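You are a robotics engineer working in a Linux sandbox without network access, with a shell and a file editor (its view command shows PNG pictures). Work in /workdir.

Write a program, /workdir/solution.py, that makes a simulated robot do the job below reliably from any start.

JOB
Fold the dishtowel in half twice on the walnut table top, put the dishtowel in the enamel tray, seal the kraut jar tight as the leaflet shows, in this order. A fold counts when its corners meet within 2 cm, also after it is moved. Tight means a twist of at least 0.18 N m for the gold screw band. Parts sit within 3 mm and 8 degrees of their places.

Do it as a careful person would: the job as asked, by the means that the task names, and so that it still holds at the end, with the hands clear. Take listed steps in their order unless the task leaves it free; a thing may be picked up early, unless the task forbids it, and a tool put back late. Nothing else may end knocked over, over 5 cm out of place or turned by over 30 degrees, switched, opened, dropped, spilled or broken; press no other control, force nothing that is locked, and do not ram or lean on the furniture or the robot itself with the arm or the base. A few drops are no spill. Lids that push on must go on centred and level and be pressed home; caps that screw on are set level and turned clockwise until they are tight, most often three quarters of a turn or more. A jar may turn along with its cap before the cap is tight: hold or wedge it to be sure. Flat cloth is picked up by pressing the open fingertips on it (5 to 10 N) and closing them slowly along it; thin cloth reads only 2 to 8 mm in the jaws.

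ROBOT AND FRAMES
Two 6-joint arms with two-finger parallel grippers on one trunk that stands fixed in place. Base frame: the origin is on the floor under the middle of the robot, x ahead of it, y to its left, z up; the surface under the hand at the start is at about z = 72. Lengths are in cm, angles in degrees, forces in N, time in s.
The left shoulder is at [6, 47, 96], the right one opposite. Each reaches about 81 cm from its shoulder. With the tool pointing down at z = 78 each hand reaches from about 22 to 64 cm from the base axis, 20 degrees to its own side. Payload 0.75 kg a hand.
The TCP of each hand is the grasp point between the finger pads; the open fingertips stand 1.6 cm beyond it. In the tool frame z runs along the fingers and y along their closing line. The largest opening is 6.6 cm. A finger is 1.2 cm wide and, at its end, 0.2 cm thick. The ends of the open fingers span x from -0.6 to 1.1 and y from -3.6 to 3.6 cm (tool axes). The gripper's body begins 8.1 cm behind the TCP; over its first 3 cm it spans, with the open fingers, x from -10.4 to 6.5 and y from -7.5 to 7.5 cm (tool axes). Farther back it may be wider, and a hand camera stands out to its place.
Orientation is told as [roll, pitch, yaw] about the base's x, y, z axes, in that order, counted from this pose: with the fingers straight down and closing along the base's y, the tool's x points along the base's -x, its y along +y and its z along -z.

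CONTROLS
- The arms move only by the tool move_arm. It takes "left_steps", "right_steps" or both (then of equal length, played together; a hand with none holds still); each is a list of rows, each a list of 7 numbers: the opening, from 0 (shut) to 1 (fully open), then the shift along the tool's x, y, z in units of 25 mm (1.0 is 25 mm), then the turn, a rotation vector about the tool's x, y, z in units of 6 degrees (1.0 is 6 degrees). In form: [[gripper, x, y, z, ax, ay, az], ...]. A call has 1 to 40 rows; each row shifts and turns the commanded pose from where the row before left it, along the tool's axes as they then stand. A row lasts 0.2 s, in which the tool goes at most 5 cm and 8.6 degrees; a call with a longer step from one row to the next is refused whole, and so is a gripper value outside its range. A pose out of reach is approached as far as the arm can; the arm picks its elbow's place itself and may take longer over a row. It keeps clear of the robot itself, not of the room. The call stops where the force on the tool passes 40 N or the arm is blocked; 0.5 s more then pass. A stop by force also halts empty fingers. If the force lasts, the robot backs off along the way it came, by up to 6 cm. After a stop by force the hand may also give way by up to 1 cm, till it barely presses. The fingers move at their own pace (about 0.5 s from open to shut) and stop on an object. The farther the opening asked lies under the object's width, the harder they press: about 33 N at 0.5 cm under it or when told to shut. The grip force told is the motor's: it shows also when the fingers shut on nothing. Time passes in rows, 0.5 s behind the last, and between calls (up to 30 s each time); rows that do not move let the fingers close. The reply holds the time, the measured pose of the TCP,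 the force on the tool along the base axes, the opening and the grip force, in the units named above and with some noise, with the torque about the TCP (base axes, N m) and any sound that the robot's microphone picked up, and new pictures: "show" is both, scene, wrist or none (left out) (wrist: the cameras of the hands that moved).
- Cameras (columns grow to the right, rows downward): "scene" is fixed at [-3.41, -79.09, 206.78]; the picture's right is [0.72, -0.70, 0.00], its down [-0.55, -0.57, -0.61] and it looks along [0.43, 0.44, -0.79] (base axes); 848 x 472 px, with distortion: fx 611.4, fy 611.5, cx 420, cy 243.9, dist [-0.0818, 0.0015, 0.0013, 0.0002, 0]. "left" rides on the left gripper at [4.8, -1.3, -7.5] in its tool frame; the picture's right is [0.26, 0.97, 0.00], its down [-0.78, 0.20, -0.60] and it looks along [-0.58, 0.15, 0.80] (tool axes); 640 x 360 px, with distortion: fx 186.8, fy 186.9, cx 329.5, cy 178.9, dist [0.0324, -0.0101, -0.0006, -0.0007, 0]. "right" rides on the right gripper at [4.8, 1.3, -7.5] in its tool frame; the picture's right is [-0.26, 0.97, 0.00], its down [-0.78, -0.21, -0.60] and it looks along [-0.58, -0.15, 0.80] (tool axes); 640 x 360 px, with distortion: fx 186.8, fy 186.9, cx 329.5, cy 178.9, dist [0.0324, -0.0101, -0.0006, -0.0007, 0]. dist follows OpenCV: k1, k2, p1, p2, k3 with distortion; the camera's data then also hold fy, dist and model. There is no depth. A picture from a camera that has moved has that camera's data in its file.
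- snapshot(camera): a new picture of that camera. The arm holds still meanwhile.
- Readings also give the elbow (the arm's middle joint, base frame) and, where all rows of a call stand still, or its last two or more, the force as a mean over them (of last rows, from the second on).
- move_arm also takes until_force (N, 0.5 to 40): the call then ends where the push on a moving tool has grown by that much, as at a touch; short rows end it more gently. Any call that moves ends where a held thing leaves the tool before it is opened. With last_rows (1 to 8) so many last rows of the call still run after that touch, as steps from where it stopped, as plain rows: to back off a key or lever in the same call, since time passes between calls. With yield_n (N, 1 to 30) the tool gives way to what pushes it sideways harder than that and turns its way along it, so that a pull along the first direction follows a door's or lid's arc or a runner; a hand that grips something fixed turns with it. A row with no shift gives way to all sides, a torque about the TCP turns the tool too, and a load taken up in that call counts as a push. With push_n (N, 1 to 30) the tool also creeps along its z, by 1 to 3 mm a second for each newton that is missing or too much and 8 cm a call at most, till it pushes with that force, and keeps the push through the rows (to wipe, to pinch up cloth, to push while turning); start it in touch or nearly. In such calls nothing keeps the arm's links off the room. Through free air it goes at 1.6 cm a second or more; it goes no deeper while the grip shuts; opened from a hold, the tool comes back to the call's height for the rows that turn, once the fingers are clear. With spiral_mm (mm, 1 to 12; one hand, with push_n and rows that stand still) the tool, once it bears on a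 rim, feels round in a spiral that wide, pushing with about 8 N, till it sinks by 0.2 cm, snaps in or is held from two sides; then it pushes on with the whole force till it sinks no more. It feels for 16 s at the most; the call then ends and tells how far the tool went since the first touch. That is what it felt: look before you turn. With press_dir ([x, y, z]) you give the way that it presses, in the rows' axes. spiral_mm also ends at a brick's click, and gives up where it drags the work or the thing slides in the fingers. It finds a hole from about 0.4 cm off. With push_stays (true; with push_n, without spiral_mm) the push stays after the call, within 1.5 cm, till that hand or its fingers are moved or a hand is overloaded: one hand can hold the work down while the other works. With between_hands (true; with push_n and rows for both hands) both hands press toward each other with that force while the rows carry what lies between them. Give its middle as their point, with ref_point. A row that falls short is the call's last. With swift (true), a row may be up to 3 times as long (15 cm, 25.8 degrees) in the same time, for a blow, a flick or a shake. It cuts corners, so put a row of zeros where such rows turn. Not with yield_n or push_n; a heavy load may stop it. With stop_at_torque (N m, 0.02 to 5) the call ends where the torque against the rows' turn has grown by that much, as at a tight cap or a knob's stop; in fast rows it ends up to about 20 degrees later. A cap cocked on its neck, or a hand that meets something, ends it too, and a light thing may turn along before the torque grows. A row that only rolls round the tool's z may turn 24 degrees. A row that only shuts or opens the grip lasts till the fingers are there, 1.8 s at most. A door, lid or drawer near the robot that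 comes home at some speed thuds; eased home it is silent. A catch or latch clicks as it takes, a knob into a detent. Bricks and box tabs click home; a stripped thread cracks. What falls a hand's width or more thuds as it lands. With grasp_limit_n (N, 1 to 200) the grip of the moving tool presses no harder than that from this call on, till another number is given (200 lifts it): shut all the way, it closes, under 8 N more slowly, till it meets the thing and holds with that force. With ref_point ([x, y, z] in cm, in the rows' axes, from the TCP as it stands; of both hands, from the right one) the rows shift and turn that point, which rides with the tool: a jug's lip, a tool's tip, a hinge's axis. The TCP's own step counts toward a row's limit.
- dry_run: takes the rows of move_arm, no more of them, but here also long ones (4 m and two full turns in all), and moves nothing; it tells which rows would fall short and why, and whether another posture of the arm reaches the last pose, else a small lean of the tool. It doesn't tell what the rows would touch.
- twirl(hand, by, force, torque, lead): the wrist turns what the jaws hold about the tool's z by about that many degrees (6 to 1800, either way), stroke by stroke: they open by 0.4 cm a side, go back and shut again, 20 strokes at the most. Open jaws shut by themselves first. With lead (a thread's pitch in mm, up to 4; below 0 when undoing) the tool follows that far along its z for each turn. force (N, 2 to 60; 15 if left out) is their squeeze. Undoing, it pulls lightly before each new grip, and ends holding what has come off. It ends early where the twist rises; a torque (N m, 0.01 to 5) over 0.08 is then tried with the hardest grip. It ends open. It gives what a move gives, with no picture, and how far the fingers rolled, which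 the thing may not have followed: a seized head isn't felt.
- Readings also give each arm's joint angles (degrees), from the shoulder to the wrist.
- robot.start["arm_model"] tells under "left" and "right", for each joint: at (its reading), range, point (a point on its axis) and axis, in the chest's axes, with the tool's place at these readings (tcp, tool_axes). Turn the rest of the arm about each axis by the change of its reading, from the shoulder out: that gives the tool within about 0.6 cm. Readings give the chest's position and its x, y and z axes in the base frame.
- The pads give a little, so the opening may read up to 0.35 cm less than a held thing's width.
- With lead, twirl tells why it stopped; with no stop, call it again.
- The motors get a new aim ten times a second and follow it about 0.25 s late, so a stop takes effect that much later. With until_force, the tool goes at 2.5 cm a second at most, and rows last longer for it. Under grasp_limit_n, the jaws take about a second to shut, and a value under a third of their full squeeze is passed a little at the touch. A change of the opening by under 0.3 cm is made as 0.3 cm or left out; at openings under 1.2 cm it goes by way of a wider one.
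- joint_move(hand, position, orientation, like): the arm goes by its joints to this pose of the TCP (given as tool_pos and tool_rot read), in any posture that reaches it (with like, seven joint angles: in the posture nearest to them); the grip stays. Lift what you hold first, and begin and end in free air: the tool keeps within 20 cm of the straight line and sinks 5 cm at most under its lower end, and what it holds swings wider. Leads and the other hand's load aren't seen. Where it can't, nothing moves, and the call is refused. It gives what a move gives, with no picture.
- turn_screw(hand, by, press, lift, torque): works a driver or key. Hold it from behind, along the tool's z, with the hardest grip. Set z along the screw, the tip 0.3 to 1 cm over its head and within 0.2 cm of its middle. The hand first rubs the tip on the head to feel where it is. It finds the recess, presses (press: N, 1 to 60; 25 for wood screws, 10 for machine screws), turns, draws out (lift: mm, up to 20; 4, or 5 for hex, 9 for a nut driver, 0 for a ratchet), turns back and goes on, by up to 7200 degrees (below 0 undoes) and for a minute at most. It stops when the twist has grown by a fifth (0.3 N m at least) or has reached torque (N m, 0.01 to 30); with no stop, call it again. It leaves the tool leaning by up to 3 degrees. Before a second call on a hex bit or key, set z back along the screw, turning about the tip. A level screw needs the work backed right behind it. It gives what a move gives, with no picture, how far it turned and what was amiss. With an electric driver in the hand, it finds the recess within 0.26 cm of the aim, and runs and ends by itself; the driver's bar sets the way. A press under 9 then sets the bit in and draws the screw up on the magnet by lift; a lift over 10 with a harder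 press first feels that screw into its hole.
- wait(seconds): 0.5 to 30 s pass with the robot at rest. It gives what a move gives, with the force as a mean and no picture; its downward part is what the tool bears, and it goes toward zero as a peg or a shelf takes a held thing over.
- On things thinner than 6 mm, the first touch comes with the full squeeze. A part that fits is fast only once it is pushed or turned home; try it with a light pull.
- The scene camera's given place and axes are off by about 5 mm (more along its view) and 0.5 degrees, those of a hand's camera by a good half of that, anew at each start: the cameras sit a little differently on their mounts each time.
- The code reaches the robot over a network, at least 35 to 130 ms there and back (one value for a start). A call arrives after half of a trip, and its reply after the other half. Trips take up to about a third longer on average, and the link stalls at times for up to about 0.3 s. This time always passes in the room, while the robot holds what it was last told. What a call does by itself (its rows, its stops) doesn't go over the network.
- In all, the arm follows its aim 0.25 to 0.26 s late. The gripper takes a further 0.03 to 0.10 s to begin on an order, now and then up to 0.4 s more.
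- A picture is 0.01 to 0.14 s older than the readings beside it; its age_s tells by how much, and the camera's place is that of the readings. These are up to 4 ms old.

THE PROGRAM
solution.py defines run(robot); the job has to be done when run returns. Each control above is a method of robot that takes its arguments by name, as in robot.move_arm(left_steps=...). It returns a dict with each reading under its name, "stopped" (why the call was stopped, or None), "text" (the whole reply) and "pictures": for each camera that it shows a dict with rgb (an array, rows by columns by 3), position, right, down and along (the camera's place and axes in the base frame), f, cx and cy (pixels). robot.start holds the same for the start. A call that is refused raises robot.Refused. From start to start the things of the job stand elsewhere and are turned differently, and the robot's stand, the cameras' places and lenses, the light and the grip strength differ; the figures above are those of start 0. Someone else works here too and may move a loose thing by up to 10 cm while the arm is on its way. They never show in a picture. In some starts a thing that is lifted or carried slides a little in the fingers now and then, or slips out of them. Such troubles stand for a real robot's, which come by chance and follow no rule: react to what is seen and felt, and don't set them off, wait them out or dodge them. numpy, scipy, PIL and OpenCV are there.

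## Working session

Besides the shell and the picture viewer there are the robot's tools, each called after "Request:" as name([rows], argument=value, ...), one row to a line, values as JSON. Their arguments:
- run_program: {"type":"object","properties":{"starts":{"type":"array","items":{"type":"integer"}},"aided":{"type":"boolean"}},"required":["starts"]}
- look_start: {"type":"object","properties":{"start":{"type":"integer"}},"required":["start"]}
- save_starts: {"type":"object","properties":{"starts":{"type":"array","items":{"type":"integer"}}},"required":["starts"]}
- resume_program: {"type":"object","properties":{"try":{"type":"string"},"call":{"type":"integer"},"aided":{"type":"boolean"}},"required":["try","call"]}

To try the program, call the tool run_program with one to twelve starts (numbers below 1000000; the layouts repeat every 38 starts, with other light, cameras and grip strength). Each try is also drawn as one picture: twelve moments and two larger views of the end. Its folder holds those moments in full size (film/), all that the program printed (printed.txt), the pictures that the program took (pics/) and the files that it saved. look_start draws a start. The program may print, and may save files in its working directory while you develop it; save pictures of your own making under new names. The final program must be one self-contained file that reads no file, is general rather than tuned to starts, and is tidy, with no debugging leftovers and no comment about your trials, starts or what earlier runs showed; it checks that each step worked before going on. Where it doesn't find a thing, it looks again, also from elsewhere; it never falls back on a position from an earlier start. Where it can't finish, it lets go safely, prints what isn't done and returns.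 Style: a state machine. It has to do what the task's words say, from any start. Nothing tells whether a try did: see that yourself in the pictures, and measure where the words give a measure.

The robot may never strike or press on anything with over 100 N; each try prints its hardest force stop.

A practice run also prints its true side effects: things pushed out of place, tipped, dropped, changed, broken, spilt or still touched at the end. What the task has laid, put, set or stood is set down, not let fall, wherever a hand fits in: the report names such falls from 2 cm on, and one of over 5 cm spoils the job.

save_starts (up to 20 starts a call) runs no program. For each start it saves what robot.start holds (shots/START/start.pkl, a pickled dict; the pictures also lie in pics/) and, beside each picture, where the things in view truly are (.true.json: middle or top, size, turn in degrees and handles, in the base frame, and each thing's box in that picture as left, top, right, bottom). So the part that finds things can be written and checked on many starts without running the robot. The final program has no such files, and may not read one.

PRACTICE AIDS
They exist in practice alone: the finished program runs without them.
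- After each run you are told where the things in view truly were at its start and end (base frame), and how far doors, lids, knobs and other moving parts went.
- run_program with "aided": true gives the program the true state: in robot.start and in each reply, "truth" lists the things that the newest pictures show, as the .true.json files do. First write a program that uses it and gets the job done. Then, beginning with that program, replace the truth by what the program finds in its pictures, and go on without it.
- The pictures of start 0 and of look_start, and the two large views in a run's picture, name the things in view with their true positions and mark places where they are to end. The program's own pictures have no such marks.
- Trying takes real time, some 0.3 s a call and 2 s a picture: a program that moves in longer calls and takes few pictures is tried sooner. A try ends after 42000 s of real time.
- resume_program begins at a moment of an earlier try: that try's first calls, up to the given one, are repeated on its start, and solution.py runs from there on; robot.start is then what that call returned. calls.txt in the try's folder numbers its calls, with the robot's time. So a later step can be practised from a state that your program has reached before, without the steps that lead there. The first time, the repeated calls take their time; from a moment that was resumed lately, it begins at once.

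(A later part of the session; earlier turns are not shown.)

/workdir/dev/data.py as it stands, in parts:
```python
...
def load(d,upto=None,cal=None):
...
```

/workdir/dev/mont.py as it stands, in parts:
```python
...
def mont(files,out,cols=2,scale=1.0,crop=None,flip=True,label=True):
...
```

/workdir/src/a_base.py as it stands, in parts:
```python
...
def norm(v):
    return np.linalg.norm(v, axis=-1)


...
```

```bash
cd /workdir && cat runs/024_start4/log.txt | cut -c1-330; cat dev/mont.py; for f in x3 x4 x5 x7; do echo "--- $f"; cat dev/$f.py; done
```

```text
[1 t0] ('A', 'b', 4, 'corner') 24.5
[1 t0] jobs [('left', array([45.56, 15.32,  0.  ]), np.float64(0.0)), ('right', array([ 45.59, -14.87,   0.  ]), np.float64(0.0))]
[9 t24] high l[53.0, 13.5, 88.3] w0.21 r[52.8, -17.0, 88.3] w0.21 | [[53.9, 18.7, 73.6], [54.2, -20.7, 73.5], [54.7, -22.4, 73.9], [56.1, 17.0, 74.0]] 88.3
[10 t28] laid l[33.7, 13.6, 74.5] w0.21 r[33.4, -17.1, 74.5] w0.21 | [[46.4, 18.7, 72.1], [46.3, -21.2, 72.1], [46.3, -22.5, 72.2], [46.6, 17.3, 72.2]] 74.6
[12 t31] end1 l[33.7, 14.0, 82.4] w6.57 r[33.5, -17.4, 82.4] w6.59 | [[46.3, 18.6, 72.1], [46.3, -21.3, 72.1], [46.2, -22.6, 72.2], [46.5, 17.3, 72.2]] 73.9
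[12 t31] [ 1.3  1.3 39.9 39.9 41.2 38.6]
[12 t31] spans [np.float64(39.9), np.float64(39.9)] 39.7 [ 1.3  1.3 39.9 39.9] [[31.8, 17.3, 73.0], [31.5, -22.4, 72.1], [46.2, -22.6, 72.2], [46.3, 18.6, 72.1]]
[20 t46] pulled l[29.7, -1.8, 78.8] w0.21 r[33.7, -22.3, 93.0] w6.59 | [[42.6, 17.2, 72.1], [43.1, -19.4, 72.1], [43.0, -20.1, 72.2], [42.7, 15.3, 72.3]] 78.6
[20 t46] spans [np.float64(36.6), np.float64(35.4)] 37.6 [ 1.9  0.7 36.6 35.4] [[27.9, 16.3, 72.3], [28.4, -21.3, 72.1], [43.0, -20.1, 72.2], [42.6, 17.2, 72.1]]
[23 t50] dropped l[29.5, -1.8, 82.6] w6.57 r[33.7, -22.3, 93.1] w6.59 | [[42.6, 17.2, 72.1], [43.1, -19.4, 72.1], [43.0, -20.1, 72.2], [42.6, 15.4, 72.3]] 74.8
[23 t50] spans [np.float64(36.6), np.float64(35.5)] 37.8 [ 1.8  0.7 36.6 35.5] [[27.9, 16.4, 72.1], [28.4, -21.4, 72.1], [43.0, -20.1, 72.2], [42.6, 17.2, 72.1]]
[23 t50] clamp [30.35 -2.38  0.  ] [41.53 -1.79  0.  ] dict_values([np.float64(2.0735957551152246), 1.5])
[29 t62] clamped l[29.7, -2.4, 74.8] w0.21 r[41.9, -1.3, 74.8] w0.36 | [[42.4, 17.0, 72.1], [44.5, -17.2, 72.1], [44.5, -17.7, 72.2], [42.5, 14.8, 72.3]] 75.8
[29 t62] spans [np.float64(34.3), np.float64(32.6)] 36.4 [ 2.2  0.5 34.3 32.6] [[27.8, 15.8, 72.1], [30.1, -20.5, 72.1], [44.5, -17.7, 72.2], [42.4, 17.0, 72.1]]
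[31 t71] high l[54.2, 4.4, 95.8] w0.19 r[54.2, -8.0, 94.7] w0.36 | [[56.7, -8.4, 73.5], [56.0, -8.9, 77.0], [54.5, -7.8, 76.4], [57.1, -8.3, 76.3]] 95.8
[32 t76] laid l[29.8, 4.5, 76.1] w0.19 r[29.9, -7.6, 75.2] w0.36 | [[48.8, -9.6, 72.1], [44.8, -9.1, 72.2], [44.6, -8.3, 72.1], [46.4, -9.4, 72.4]] 76.3
[34 t81] end2 l[29.6, 4.6, 83.8] w6.57 r[29.5, -7.8, 83.1] w6.55 | [[48.8, -9.6, 72.1], [44.8, -9.1, 72.2], [44.6, -8.3, 72.1], [46.4, -9.4, 72.4]] 74.2
[34 t81] [2.4 0.8 4.  2.1 4.4 1.6] [[26.4, -7.6, 72.5], [48.8, -9.6, 72.1], [48.1, 5.0, 72.5], [28.7, 6.7, 73.9]]
[46 t124] taken l[34.3, 21.9, 93.5] w6.57 r[30.5, 5.0, 75.1] w0.32 | [[45.7, -7.2, 72.1], [42.7, -7.7, 72.3], [42.6, -7.0, 72.1], [43.4, -6.8, 72.6]] 76.5
[46 t124] drag [-0.74  0.67  0.  ] [ 0.8 -0.6  0. ] 185.1590812273598 [ 37.53 -25.96   0.  ] [ 61.49 -44.02   0.  ]
[49 t144] pre l[34.3, 21.9, 93.5] w6.57 r[37.3, -25.9, 77.6] w0.32 | [[26.8, -10.2, 72.1], [29.6, -11.0, 72.1], [29.0, -11.8, 72.1], [29.7, -11.3, 72.5]] 79.0
[52 t153] end3 l[34.3, 21.9, 93.5] w6.57 r[61.4, -44.0, 87.2] w6.59 | [[45.3, -31.3, 72.5], [48.1, -31.3, 72.6], [48.1, -31.8, 72.5], [48.4, -31.4, 73.0]] 75.5
[52 t153] [3.1 0.5 2.8 0.7 2.8 0.5] [[46.4, -45.9, 73.3], [63.4, -47.1, 73.9], [66.1, -32.8, 74.2], [45.3, -31.3, 72.5]]
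import cv2,numpy as np,sys,glob
def mont(files,out,cols=2,scale=1.0,crop=None,flip=True,label=True):
    ims=[]
    for f in files:
        i=cv2.imread(f) if isinstance(f,str) else f
        if flip and not (isinstance(f,str) and 'scene' in f): i=i[::-1,::-1]
        if crop: i=i[crop[1]:crop[3],crop[0]:crop[2]]
        i=cv2.resize(np.ascontiguousarray(i),None,fx=scale,fy=scale,interpolation=cv2.INTER_CUBIC if scale>1 else cv2.INTER_AREA)
        if label and isinstance(f,str): cv2.putText(i,f.split('/')[-1][:-4],(3,14),0,.5,(0,255,255),1)
        ims.append(i)
    H=max(i.shape[0] for i in ims);W=max(i.shape[1] for i in ims)
    ims=[cv2.copyMakeBorder(i,0,H-i.shape[0],0,W-i.shape[1],0) for i in ims]
    while len(ims)%cols: ims.append(np.zeros_like(ims[0]))
    cv2.imwrite(out,np.vstack([np.hstack(ims[i:i+cols]) for i in range(0,len(ims),cols)]))
--- x3
def experiment(tap):
    rig=new_rig(tap); cached_calibration(rig); L,R=rig.arms; rig.call('snapshot',camera='scene')
    C=corners(); C=C[np.argsort(-C[:,1])]; l=C[:2][np.argsort(C[:2,0])]; r=C[2:][np.argsort(C[2:,0])]
    v=unit((l-r).mean(0)*[1,1,0]); u=np.cross(v,UP); hd=bearing(u); H={L:hd-90,R:hd+90}; A={a:tool_axes(H[a]) for a in H}
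    kind,w0,F,par={3:('B',4,8,3),4:('B',5.5,8,5),5:('B',3,8,3),14:('B',4,13,6),6:('C',3,8,(2.,.5)),8:('C',4,8,(3.,.5)),10:('C',3,8,(2.,0)),13:('C',2.2,8,(1.3,0))}[START]
    cl('start',rig)
    if kind=='B':
        M={L:l.mean(0)-v*par,R:r.mean(0)+v*par}
        if not pinch(rig,{a:(M[a]-u*w0/2,u,H[a]) for a in M},w0,F): return
        go=lambda pts,**k: rig.move({a:[tip_pose(at_height(M[a]+u*x,TABLE+z),A[a]) for x,z in pts] for a in M},**k)
        go([(0,10),(5,16)],speed=10,show='scene'); cl('high',rig)
        go([(1,12),(-11,2.5),(-12.5,.6)],speed=8,show='both'); cl('laid',rig)
    else:
        ins,share=par; M={L:l[0]-v*6,R:r[0]+v*6}
        if not pinch(rig,{a:(M[a]+u*ins,-u,H[a]) for a in M},w0,F,t=.15,share=share): return
        go=lambda pts,**k: rig.move({a:[tip_pose(at_height(M[a]+u*x,TABLE+z),A[a]) for x,z in pts] for a in M},**k)
        go([(6,15),(8,27),(3,31)],speed=12,still=2,show='scene'); cl('high',rig)
        go([(7,27),(20,14)],speed=8,show='both'); cl('half',rig)
        C=corners(); far=C[np.argsort(C[:,2])[:2]]; xe=((far-M[L])@u).mean()
        go([(xe+9,10),(xe+2,3),(xe+.7,.8)],speed=8,show='both'); cl('laid',rig)
    release(rig,rig.arms); cl('end',rig); log(spread())
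--- x4
def experiment(tap):
    rig=new_rig(tap); cached_calibration(rig); L,R=rig.arms; rig.call('snapshot',camera='scene')
    kind,F={3:('A',10),14:('A',20),4:('B',12),5:('B',12),6:('B',8),8:('C',12),10:('C',12),13:('C',8)}[START]; w0=6.5
    if fold1(rig) is None: return
    l,r,u,v=frame(); c=(l+r).mean(0)/2; crease=c-u*14.3; p=crease+u*7; h=20.1-w0/2; end=p-v*14
    A=lean(R,[at_height(p,TABLE),at_height(p,TABLE+h+2.5)]+lay_path(end,-v,h),bearing(u))
    rig.move({L:[(np.array([35,38,97.]),tool_axes(-45))],R:[(at_height(p,90),A)]},show='both')
    at=lambda x,z,w=None:(*tip_pose(at_height(crease+u*x,TABLE+z),A),w)
    if kind!='A':
        if not pinch(rig,{R:(crease+u*2.5,A)},w0,F,base=.4,lift=2): return
        rig.move({R:[at(2.5,.8)]},speed=5,free=False)
    if kind=='B':
        rig.grip([R],2,4,w0); rig.move({R:[at(2.5,6)]},speed=8,show='both')
    if kind=='C':
        rig.grip([R],1.5,2.5); rig.move({R:[at(7,.9)]},speed=4,show='both',free=False)
        rig.grip([R],1.2,0,0); rig.move({R:[at(7,3)]},speed=6,show='both',free=False); cl('lift',rig,[R])
    elif not pinch(rig,{R:(p,A)},w0,F if kind=='A' else 6,base=.4): return
    lay(rig,{R:(end,A)},-v,h,1.2)
    release(rig,[R]); cl('end2',rig); log(spread())
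--- x5
def dry(rig,plans,n=1):
    """plans: arm -> list of poses; returns first problem text"""
    steps={}
    for a,poses in plans.items():
        p,R=a.command; rows=[]
        for P,Q in poses:
            rows.append([.5,*(R.T@(P-p)/2.5).tolist(),*(turn_of(R.T@Q)/6).tolist()]); p,R=P,Q
        steps[a.name+'_steps']=rows
    r=rig.call('dry_run',**steps); return r['text']
def experiment(tap):
    rig=new_rig(tap); L,R=rig.arms
    rig.move({L:[(np.array([38,25,92.]),tool_axes(0))],R:[(np.array([38,-25,92.]),tool_axes(0))]},still=1)
    for y in(0,-15,-30,-45):
        for h,t in((0,0),(0,25),(0,45),(90,0),(90,25),(170,0)):
            A=tool_axes(h,t); log('body',y,h,t,dry(rig,{R:[(np.array([34,y,84.]),A)]+[(np.array([x,y,73.8]),A) for x in range(34,10,-1)]})[:260].replace('\n',' '))
    for tn,tf,hf in((0,0,0),(20,0,0),(30,0,0),(40,0,0),(50,0,0),(50,10,0),(40,-10,0),(40,0,-170)):
        An,Af=tool_axes(0,tn),tool_axes(hf,tf)
        l=[(np.array([29,20,80.]),An),(np.array([29,-6,80.]),An)]; r=[(np.array([47,-22,84.]),Af),(np.array([47,-9,80.]),Af)]
        for d in range(18,4,-1): l.append((np.array([29,-6-(d<18)*0,74.]),An)); r.append((np.array([29+d,-6 if d<16 else -9,74.]),Af))
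        log('pair',tn,tf,hf,dry(rig,{L:l,R:r})[:500].replace('\n',' '))
    for t in(0,10,20,30,40):
        l=[];r=[]
        for d in range(24,2,-1): l.append((np.array([36,d/2,76.]),tool_axes(-90,t))); r.append((np.array([36,-d/2,76.]),tool_axes(90,t)))
        log('side',t,dry(rig,{L:l,R:r})[:500].replace('\n',' '))
--- x7
def experiment(tap):
    rig=new_rig(tap); cached_calibration(rig); L,R=rig.arms; rig.call('snapshot',camera='scene')
    kind,tests={3:('x',[(3,.3),(4.5,.3)]),4:('x',[(2,.3),(3,.3)]),5:('y',[(3,.3),(4.5,.3)]),6:('y',[(2,.3),(3,.3)]),10:('d',[(3,.3),(5,.3)]),13:('d',[(4,.3),(2.5,.3)]),14:('x',[(4,.15),(4,.45)]),8:('f',[(18,0),(28,0)])}[START]
    if fold1(rig) is None: return
    l,r,u,v=frame(); hd=bearing(u)
    for inset,t in tests:
        l,r,_,_=frame(); jobs={}
        for a,c,s in((L,l,1),(R,r,-1)):
            c=u*(c@u).max()+v*s*(c@v*s).max()
            if kind=='x': jobs[a]=(c-v*s*2.5,-u,tool_axes(hd-90*s,10))
            if kind=='y': jobs[a]=(c-u*2.5,-v*s,tool_axes(hd,10))
            if kind=='d': jobs[a]=(c-(u+v*s)*.35,-unit(u+v*s),tool_axes(hd-45*s,10))
            if kind=='f': jobs[a]=(c-v*s*2.5-u*4.5,tool_axes(hd-90*s,25))
        log('test',kind,inset,t)
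        if kind=='f':
            pinch(rig,jobs,6,inset,base=.4,lift=6); rig.move({a:[(a.goal[0]-UP*5.3,a.goal[1])] for a in jobs},speed=5,free=False)
        else:
            way=plough(rig,jobs,inset,t); rig.move({a:[way(a,0,.7)] for a in jobs},speed=5,free=False)
        release(rig,rig.arms,w=5,up=7); cl('after',rig)
```

```bash
cd /workdir/dev && python -c "
from mont import mont
d='../runs/024_start4/pics/'
mont([d+f+'.png' for f in ('024_left','027_left','033_left','033_right','036_left','036_right','039_left','039_right')],'../v/m1.png',2,1.0)
mont([d+f+'.png' for f in ('041_right','043_right','044_right','046_right')],'../v/m2.png',2,1.3)
"; ls ../runs/024_start4/pics | tail -22
```

```text
043_right.json
043_right.png
044_right.json
044_right.png
046_right.json
046_right.png
060_right.json
060_right.png
060_scene.json
060_scene.png
061_right.json
061_right.png
061_scene.json
061_scene.png
063_right.json
063_right.png
063_scene.json
063_scene.png
064_right.json
064_right.png
064_scene.json
064_scene.png
```

View /workdir/v/m1.png

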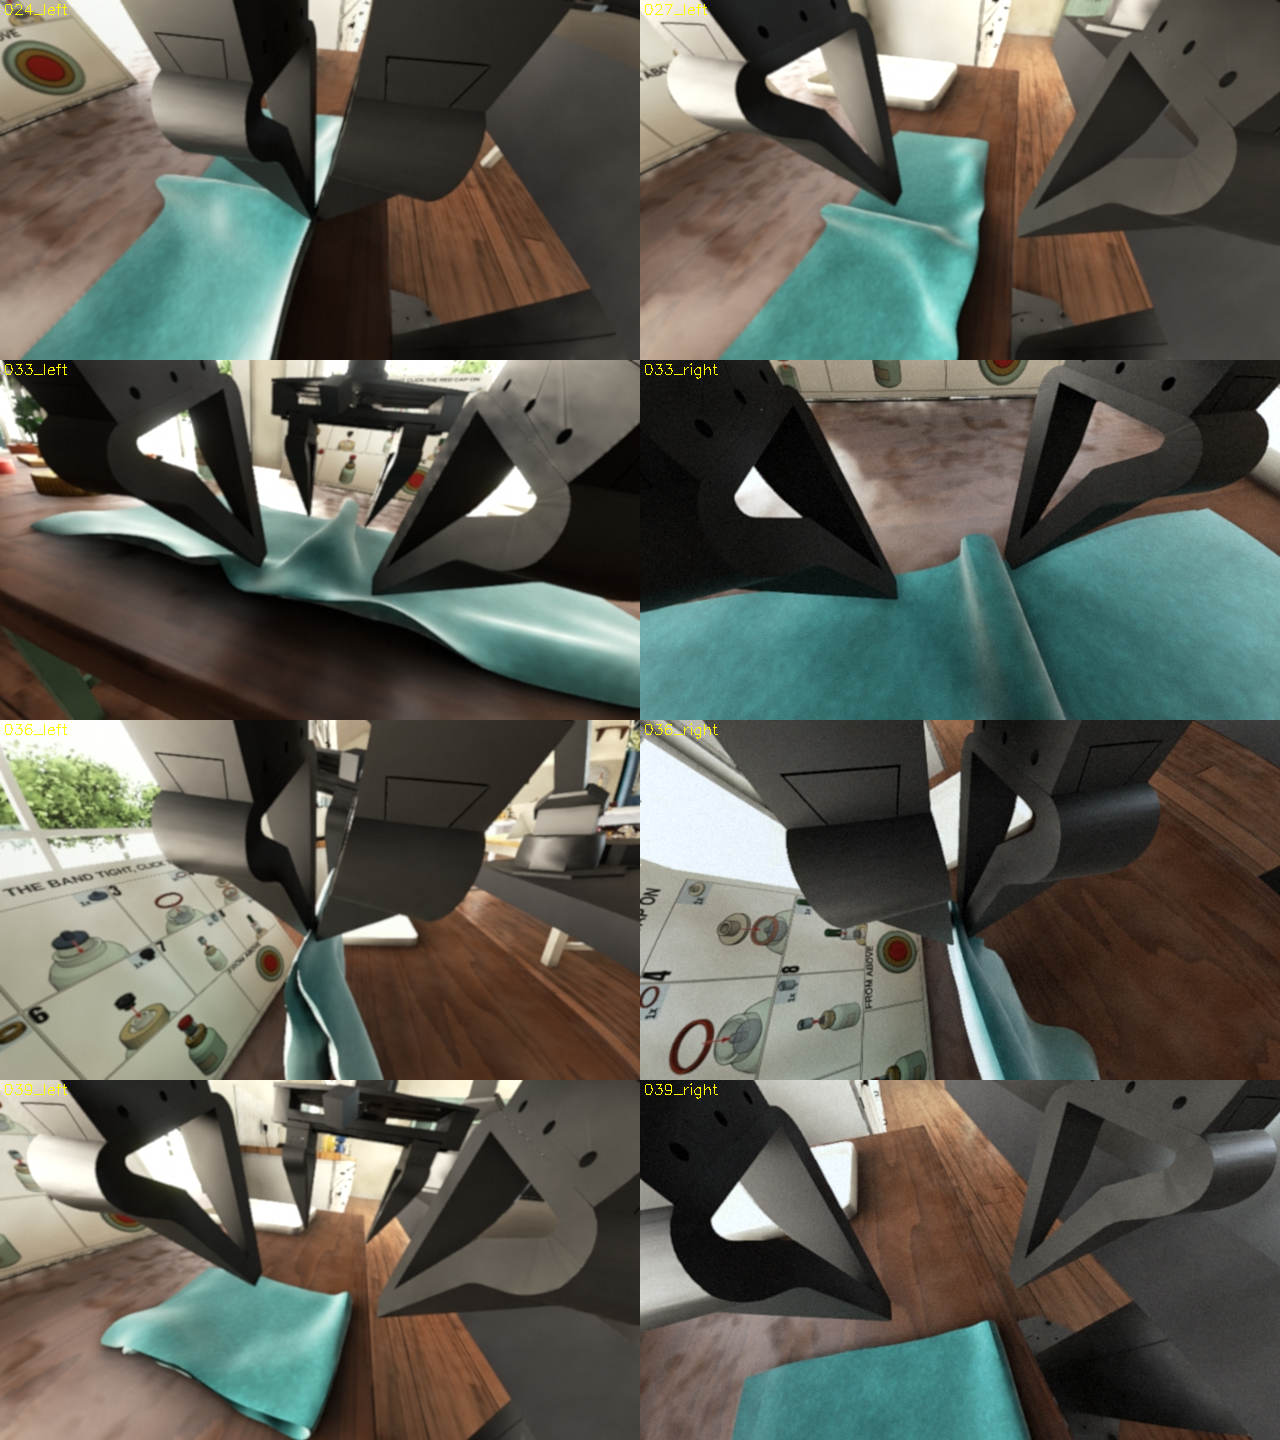

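View /workdir/v/m2.png

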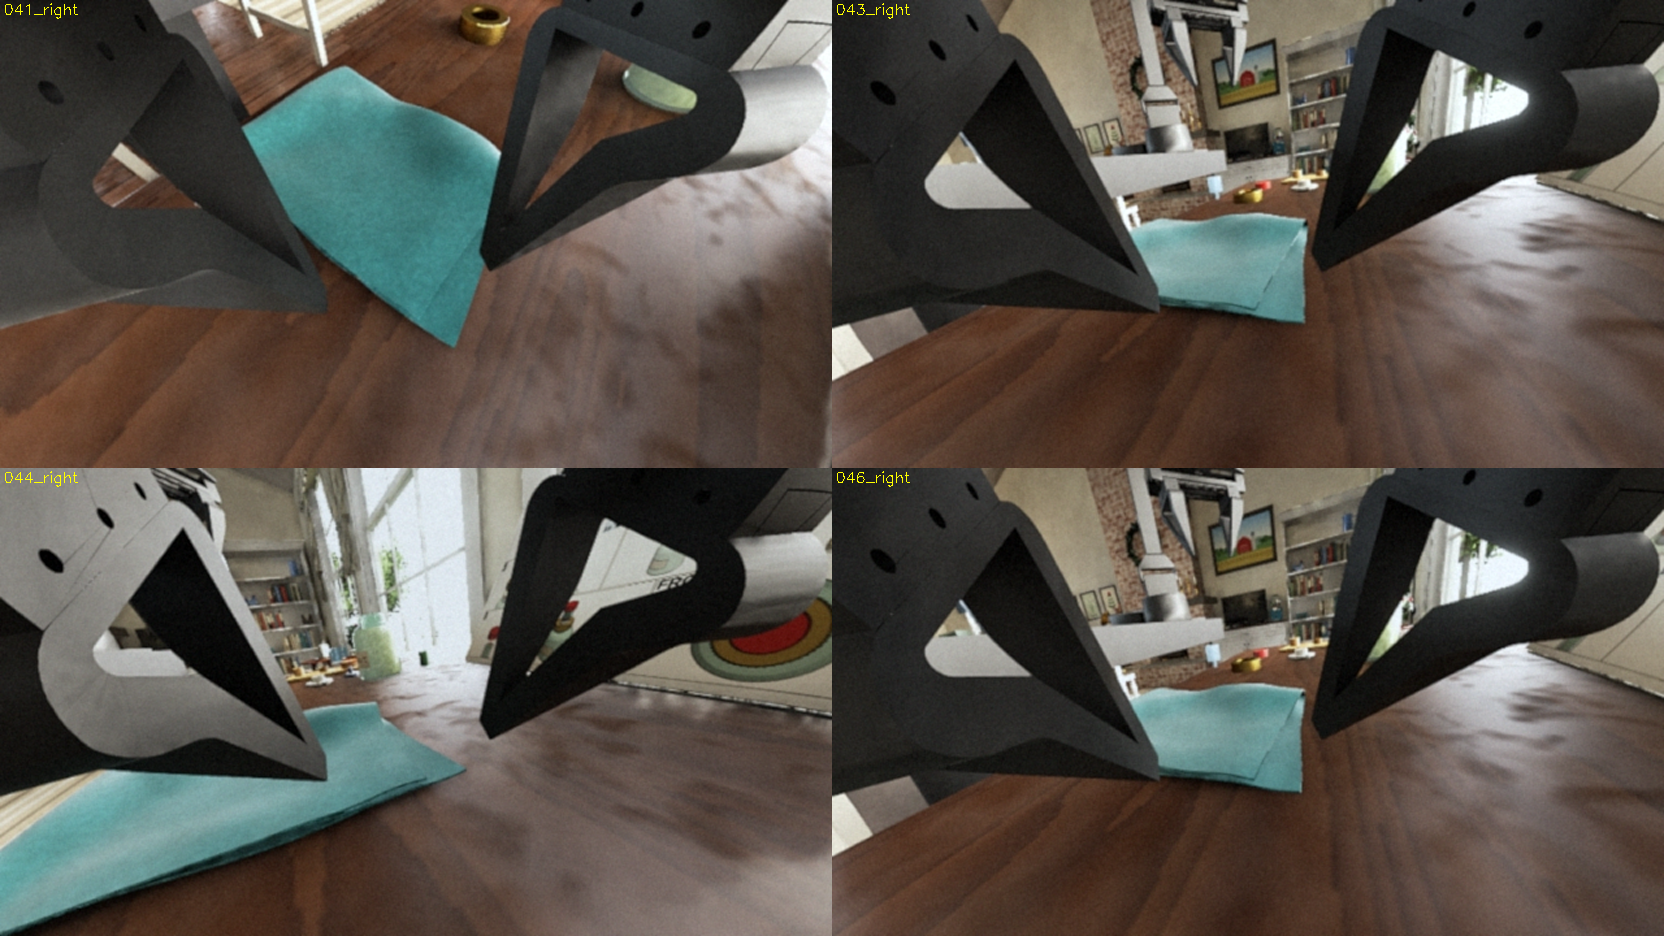

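```bash
cd /workdir && python - <<'E'
import json,glob,numpy as np
for s in range(0,38,3):
    f=glob.glob(f'shots/{s}/pics/*scene*.true.json') or glob.glob(f'shots/{s}/*scene*.true.json')
    T=json.load(open(f[0])); T=T if isinstance(T,list) else T.get('things',T)
    t=[x for x in T if x['name']=='dishtowel'][0]; C=np.array(t['own_corners'])
    print(s,[round(np.linalg.norm(C[i]-C[j]),1) for i,j in((0,1),(1,2),(2,3),(3,0),(0,2),(1,3))],t['top_z'],C[:,2])
print(t)
E
for s in 3 13 5 4 6; do echo "== $s"; grep -E "regrip|high|end2|opened" runs/019_start$s/log.txt | tail -4 | cut -c1-230; done; grep -E "end1|pulled|clamped|high|end2" runs/024_start6/log.txt | cut -c1-230
```

```text
0 [np.float64(40.2), np.float64(29.8), np.float64(40.3), np.float64(29.7), np.float64(50.8), np.float64(49.3)] 72.2 [72.1 72.1 72.1 72.1]
3 [np.float64(40.2), np.float64(29.8), np.float64(40.3), np.float64(29.7), np.float64(50.8), np.float64(49.3)] 72.2 [72.1 72.1 72.1 72.1]
6 [np.float64(40.1), np.float64(29.7), np.float64(40.2), np.float64(29.7), np.float64(50.8), np.float64(49.1)] 72.2 [72.1 72.1 72.1 72.1]
9 [np.float64(40.2), np.float64(29.8), np.float64(40.3), np.float64(29.7), np.float64(50.8), np.float64(49.3)] 72.2 [72.1 72.1 72.1 72.1]
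12 [np.float64(40.2), np.float64(29.8), np.float64(40.3), np.float64(29.7), np.float64(50.8), np.float64(49.3)] 72.2 [72.1 72.1 72.1 72.1]
15 [np.float64(40.2), np.float64(29.8), np.float64(40.3), np.float64(29.7), np.float64(50.8), np.float64(49.3)] 72.2 [72.1 72.1 72.1 72.1]
18 [np.float64(40.2), np.float64(29.7), np.float64(40.2), np.float64(29.7), np.float64(50.8), np.float64(49.1)] 72.2 [72.1 72.1 72.1 72.1]
21 [np.float64(40.2), np.float64(29.8), np.float64(40.2), np.float64(29.7), np.float64(50.8), np.float64(49.2)] 72.2 [72.1 72.1 72.1 72.1]
24 [np.float64(40.2), np.float64(29.8), np.float64(40.3), np.float64(29.7), np.float64(50.8), np.float64(49.3)] 72.2 [72.1 72.1 72.1 72.1]
27 [np.float64(40.2), np.float64(29.7), np.float64(40.3), np.float64(29.7), np.float64(50.8), np.float64(49.2)] 72.2 [72.1 72.1 72.1 72.1]
30 [np.float64(40.2), np.float64(29.8), np.float64(40.3), np.float64(29.7), np.float64(50.8), np.float64(49.3)] 72.2 [72.1 72.1 72.1 72.1]
33 [np.float64(40.2), np.float64(29.6), np.float64(40.3), np.float64(29.8), np.float64(50.8), np.float64(49.2)] 72.4 [72.1 72.1 72.1 72.1]
36 [np.float64(40.2), np.float64(29.8), np.float64(40.2), np.float64(29.7), np.float64(50.8), np.float64(49.2)] 72.2 [72.1 72.1 72.1 72.1]
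{'name': 'dishtowel', 'centre': [41.6, -1.0, 72.1], 'corners': [[25.9, -19.9, 72.1], [55.6, -21.7, 72.1], [56.6, 18.5, 72.1], [27.0, 20.3, 72.1]], 'top_z': 72.2, 'own_corners': [[27.0, 20.3, 72.1], [25.9, -19.9, 72.1], [55.6, -21.7, 72.1], [56.6, 18.5, 72.1]], 'lies_open': 1.0, 'box': [296, 239, 446, 351]}
== 3
[25 t52] opened l[41.2, 0.2, 75.4] w5.47 Fz3 r[29.5, 0.8, 75.7] w0.22 Fz5 | [[42.2, 17.2, 72.1], [40.7, -16.9, 72.1], [43.0, -14.5, 72.2], [42.3, 15.2, 72.3]] 76.5
[28 t57] regrip l[41.2, 0.0, 77.6] w0.38 Fz-7 r[29.6, 0.4, 77.4] w0.22 Fz-7 | [[43.2, 15.7, 72.1], [41.2, -16.1, 72.1], [43.4, -13.6, 72.2], [43.1, 14.2, 72.3]] 79.2
[30 t65] high l[54.0, 9.5, 92.9] w0.38 Fz-2 r[53.8, -2.5, 94.0] w0.22 Fz-4 | [[55.0, 8.5, 73.8], [56.1, 5.7, 74.5], [57.1, 5.8, 74.9], [54.0, 7.6, 74.9]] 94.8
[34 t74] end2 l[29.9, 9.7, 88.9] w6.56 Fz-7 r[30.1, -2.2, 90.4] w6.59 Fz-7 | [[46.8, 7.6, 72.1], [46.5, 5.0, 72.2], [47.1, 5.6, 72.4], [44.4, 6.7, 72.1]] 76.4
== 13
[22 t50] opened l[29.2, -5.0, 75.8] w0.21 Fz5 r[40.4, -4.7, 75.3] w5.52 Fz0 | [[41.4, 12.5, 72.1], [41.3, -21.5, 72.1], [43.9, -20.0, 72.1], [41.6, 10.5, 72.2]] 76.6
[25 t55] regrip l[29.2, -4.9, 77.6] w0.21 Fz-8 r[40.6, -4.8, 77.1] w0.38 Fz-7 | [[41.9, 11.2, 72.1], [41.5, -20.9, 72.1], [44.0, -19.4, 72.1], [42.2, 9.3, 72.2]] 78.5
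[27 t62] high l[52.0, -1.9, 94.1] w0.21 Fz-5 r[51.8, -13.6, 93.0] w0.36 Fz4 | [[53.3, -13.2, 73.6], [51.2, -13.2, 74.2], [51.1, -12.7, 74.6], [53.4, -13.7, 75.9]] 94.9
[31 t72] end2 l[28.1, -1.6, 90.2] w6.59 Fz-7 r[28.0, -13.6, 88.7] w6.59 Fz-8 | [[45.0, -13.3, 72.3], [43.9, -12.4, 72.2], [42.9, -12.8, 72.1], [43.2, -13.7, 72.6]] 76.2
== 5
[24 t50] opened l[29.7, 0.0, 75.7] w0.2 Fz6 r[41.3, 0.4, 75.0] w5.52 Fz2 | [[41.4, 18.5, 72.1], [41.7, -16.2, 72.1], [42.0, -17.4, 72.2], [41.9, 16.6, 72.2]] 76.3
[27 t55] regrip l[29.6, 0.2, 77.4] w0.2 Fz-7 r[40.9, 0.1, 77.1] w0.28 Fz-8 | [[42.3, 17.5, 72.1], [42.1, -15.8, 72.1], [43.0, -16.1, 72.3], [43.5, 14.1, 72.2]] 78.5
[29 t63] high l[52.0, 0.0, 93.2] w0.22 Fz-3 r[51.8, -11.7, 93.1] w0.24 Fz2 | [[48.0, 6.7, 72.1], [48.2, 1.1, 72.1], [51.6, -12.4, 74.7], [53.1, -11.2, 76.3]] 94.5
[33 t74] end2 l[28.1, 0.6, 89.2] w6.56 Fz-7 r[28.1, -11.6, 89.1] w6.56 Fz-7 | [[45.5, 11.7, 72.2], [44.7, 0.9, 72.2], [42.5, -14.0, 72.1], [42.7, -13.2, 72.3]] 75.9
== 4
[23 t54] opened l[29.6, -0.0, 75.5] w5.47 Fz5 r[41.1, 0.1, 75.4] w5.53 Fz-0 | [[41.6, 17.9, 72.1], [40.9, -17.1, 72.1], [41.1, -17.8, 72.3], [41.8, 16.1, 72.2]] 76.2
[26 t68] regrip l[29.6, -0.1, 77.5] w0.68 Fz-7 r[41.1, 0.1, 77.3] w0.34 Fz-7 | [[41.5, 16.2, 72.1], [41.7, -15.7, 72.1], [42.3, -16.0, 72.3], [41.8, 14.3, 72.2]] 78.8
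[28 t76] high l[54.0, 2.1, 93.2] w0.29 Fz-4 r[53.9, -9.7, 91.5] w0.3 Fz1 | [[55.1, -6.8, 72.1], [54.9, -6.9, 72.6], [54.4, -7.4, 73.3], [56.4, -7.5, 74.3]] 94.4
[32 t91] end2 l[30.0, 2.4, 89.6] w6.57 Fz-9 r[30.0, -9.7, 89.3] w6.59 Fz-7 | [[46.8, -8.7, 72.1], [45.4, -7.5, 72.1], [44.9, -8.1, 72.1], [45.1, -9.0, 72.5]] 75.2
== 6
[25 t58] opened l[29.8, -5.8, 75.7] w5.47 Fz0 r[41.4, -5.3, 75.4] w5.5 Fz-1 | [[40.1, 12.1, 72.1], [42.6, -21.7, 72.1], [43.2, -22.7, 72.3], [41.8, 10.5, 72.1]] 75.9
[28 t62] regrip l[29.7, -5.9, 77.7] w0.35 Fz-8 r[41.3, -5.2, 77.5] w0.9 Fz-4 | [[40.1, 11.3, 72.1], [41.8, -20.6, 72.1], [42.3, -21.6, 72.3], [42.0, 9.5, 72.1]] 78.9
[30 t70] high l[53.8, 0.8, 93.3] w0.35 Fz-4 r[54.2, -11.1, 93.5] w0.85 Fz-4 | [[53.6, -5.2, 72.1], [53.7, -5.1, 72.5], [53.2, -11.1, 74.3], [56.0, -13.3, 76.3]] 94.5
[34 t80] end2 l[29.7, 0.5, 89.7] w6.6 Fz-8 r[30.1, -11.6, 89.2] w6.6 Fz-8 | [[49.2, -6.0, 72.1], [47.4, -5.1, 72.1], [45.3, -10.9, 72.1], [45.7, -13.1, 72.1]] 76.5
[9 t24] high l[54.7, 12.1, 88.3] w0.2 r[54.8, -18.2, 88.3] w0.2 | [[55.5, 17.6, 73.7], [55.3, -22.1, 73.5], [57.0, -23.5, 73.9], [57.5, 16.2, 74.2]] 88.3
[12 t31] end1 l[35.4, 12.6, 82.4] w6.6 r[35.4, -18.5, 82.5] w6.58 | [[48.1, 17.6, 72.1], [47.9, -22.4, 72.1], [48.0, -23.6, 72.3], [48.4, 16.3, 72.2]] 73.9
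[20 t50] pulled l[29.4, -2.9, 78.9] w0.25 r[33.8, -22.3, 93.1] w6.58 | [[41.8, 16.4, 72.1], [43.7, -19.6, 72.1], [43.8, -20.2, 72.3], [41.9, 14.5, 72.3]] 78.5
[29 t77] clamped l[29.4, -3.7, 74.8] w0.23 r[41.4, -2.2, 75.0] w0.3 | [[41.3, 16.8, 72.1], [44.7, -17.3, 72.1], [44.8, -18.0, 72.2], [41.6, 14.6, 72.2]] 75.7
[31 t86] high l[54.2, 4.3, 95.4] w0.23 r[53.9, -8.2, 94.7] w0.3 | [[53.9, -6.1, 72.1], [54.6, -7.7, 76.1], [54.7, -6.6, 75.7], [56.6, -9.0, 76.4]] 95.3
[34 t95] end2 l[29.5, 4.6, 84.1] w6.6 r[29.2, -8.1, 82.9] w6.6 | [[50.2, -7.7, 72.1], [45.8, -7.7, 72.1], [45.2, -6.8, 72.1], [46.0, -10.1, 72.1]] 75.2
```

```bash
cd /workdir/dev && python -c "
from mont import mont
import glob,cv2
d='../runs/024_start4/pics/'
e='../runs/024_start6/pics/'
import os
print(sorted(f for f in os.listdir(e) if f.endswith('png')))
def c(f,box):
    i=cv2.imread(f)[::-1,::-1]; return i[box[1]:box[3],box[0]:box[2]]
mont([c(d+'011_left.png',(180,160,500,360)),c(d+'011_right.png',(160,160,480,360)),c(d+'024_left.png',(80,120,400,320)),c(d+'033_left.png',(150,100,470,300)),c(d+'039_left.png',(60,160,380,360)),c(d+'036_left.png',(160,160,480,360))],'../v/m1.png',2,2.6,flip=False)
"
```

```text
['000_left.png', '000_right.png', '000_scene.png', '001_scene.png', '011_left.png', '011_right.png', '011_scene.png', '012_scene.png', '014_left.png', '014_right.png', '014_scene.png', '024_left.png', '024_scene.png', '028_left.png', '028_scene.png', '034_left.png', '034_right.png', '034_scene.png', '038_left.png', '038_right.png', '038_scene.png', '039_scene.png', '041_left.png', '041_right.png', '041_scene.png', '043_right.png', '045_right.png', '046_right.png', '047_right.png', '058_right.png', '058_scene.png', '059_right.png', '059_scene.png', '060_right.png', '060_scene.png', '062_right.png',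 '062_scene.png', '063_right.png', '063_scene.png']
```

View /workdir/v/m1.png

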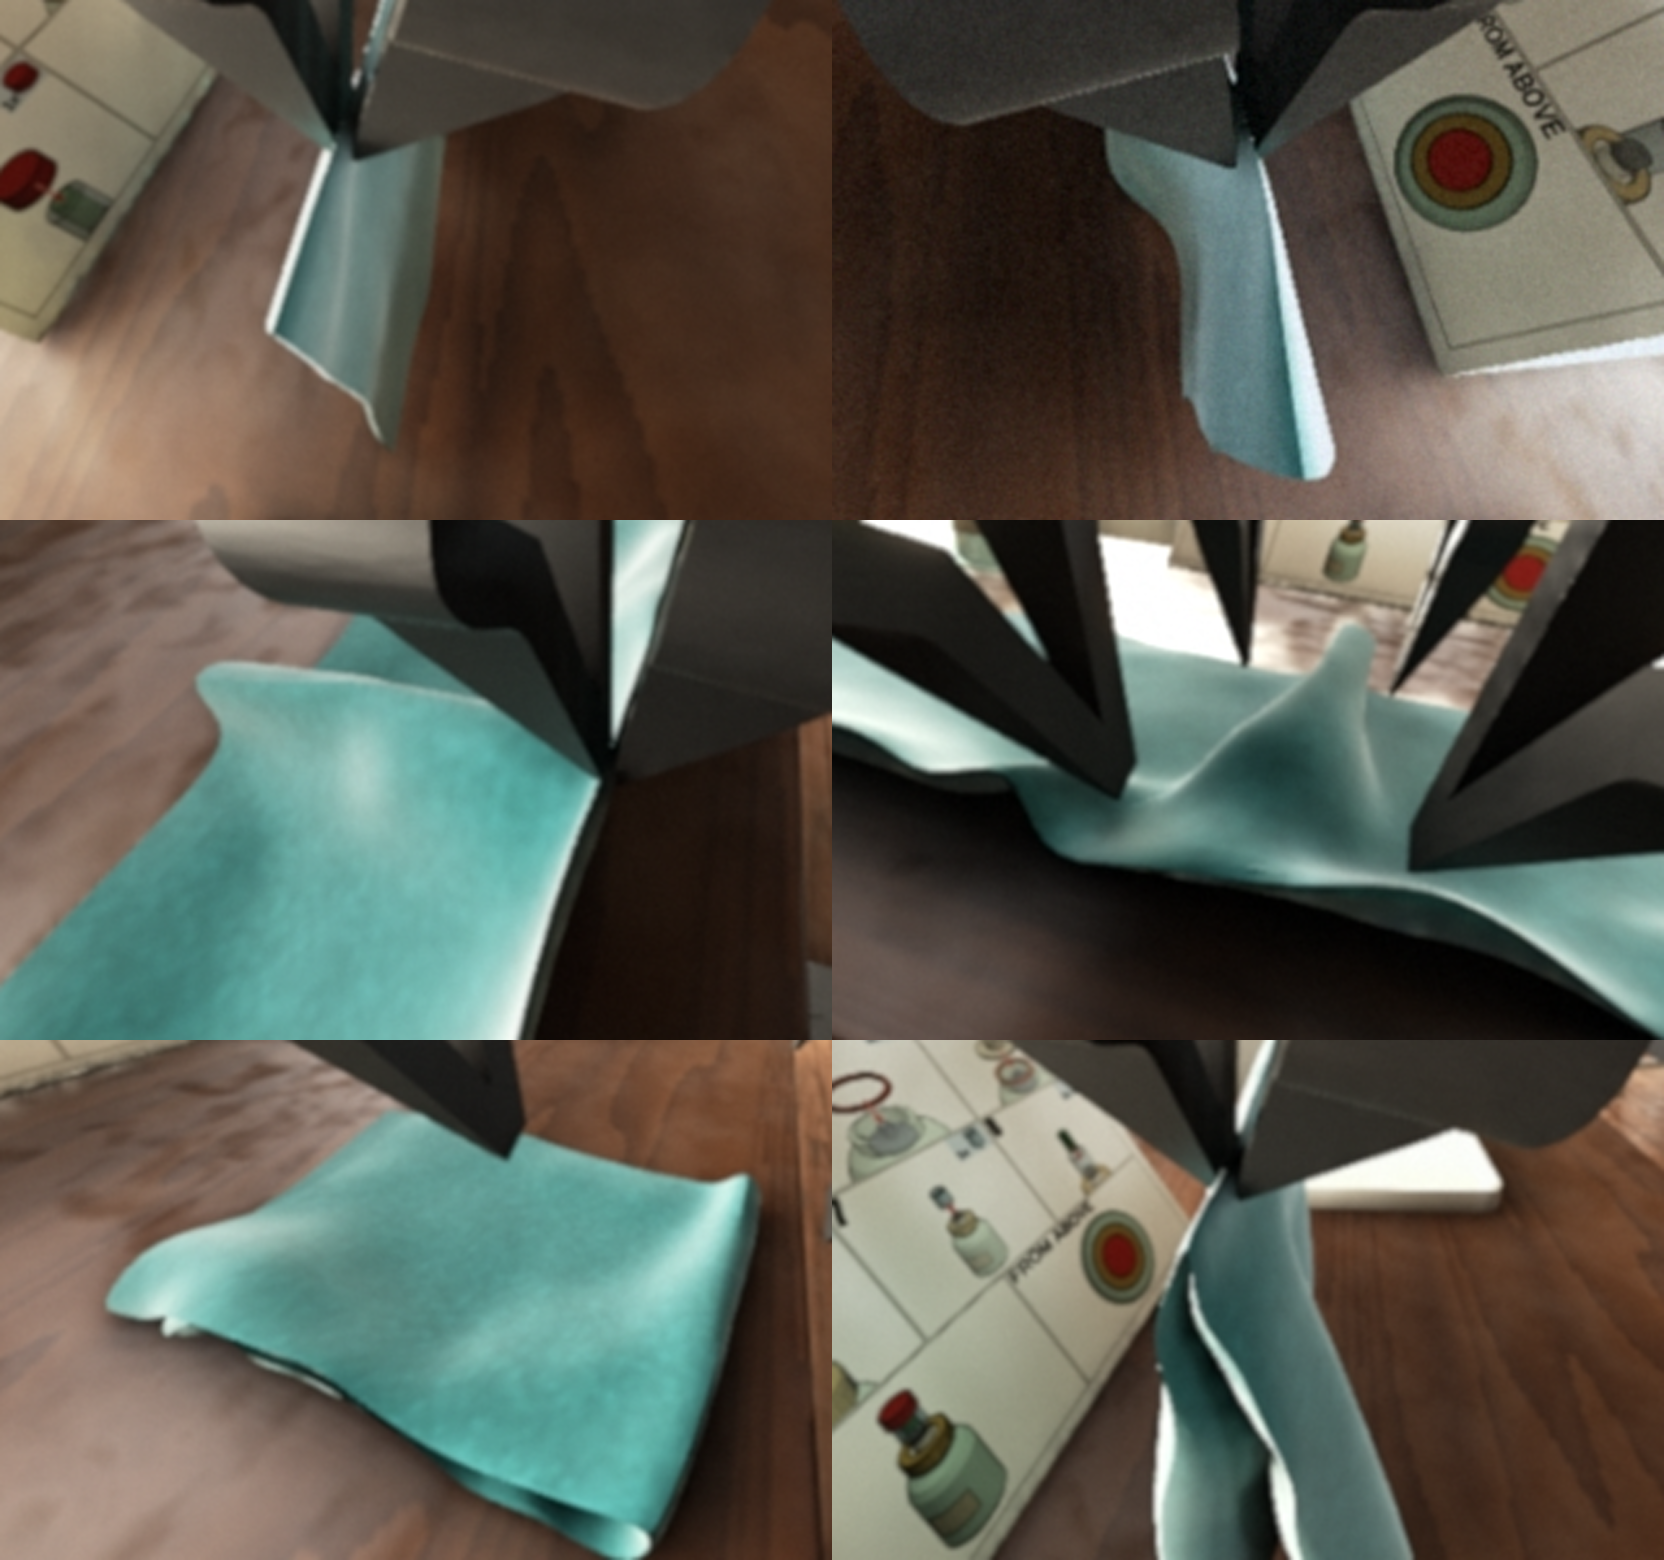

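```bash
cd /workdir && for d in runs/016_start*; do echo "== $d"; grep -E "end2" $d/log.txt | cut -c1-230; done; python - <<'E'
import mujoco, time, numpy as np
print(mujoco.__version__)
xml='''<mujoco><option timestep="0.002" solver="CG" iterations="50" tolerance="1e-6" integrator="implicitfast"/><worldbody><geom type="plane" size="1 1 .1"/>
<flexcomp name="c" type="grid" count="13 17 1" spacing=".025 .025 .025" radius=".001" dim="2" mass=".05" pos="0 0 .002"><edge equality="true"/><elasticity young="3e4" poisson="0" thickness="1e-3" elastic2d="bend"/><contact selfcollide="auto"/></flexcomp></worldbody></mujoco>'''
m=mujoco.MjModel.from_xml_string(xml); d=mujoco.MjData(m); t=time.time()
for i in range(500): mujoco.mj_step(m,d)
print(time.time()-t,d.ncon,d.nefc,d.flexvert_xpos[:,2].min(),d.flexvert_xpos[:,2].max())
E
nproc; free -g
```

```text
== runs/016_start3
3.10.0
0.712554931640625 50 804 -0.0197756128039931 0.003028977824710396
2
               total        used        free      shared  buff/cache   available
Mem:               3           0           3           0           0           3
Swap:              0           0           0
```

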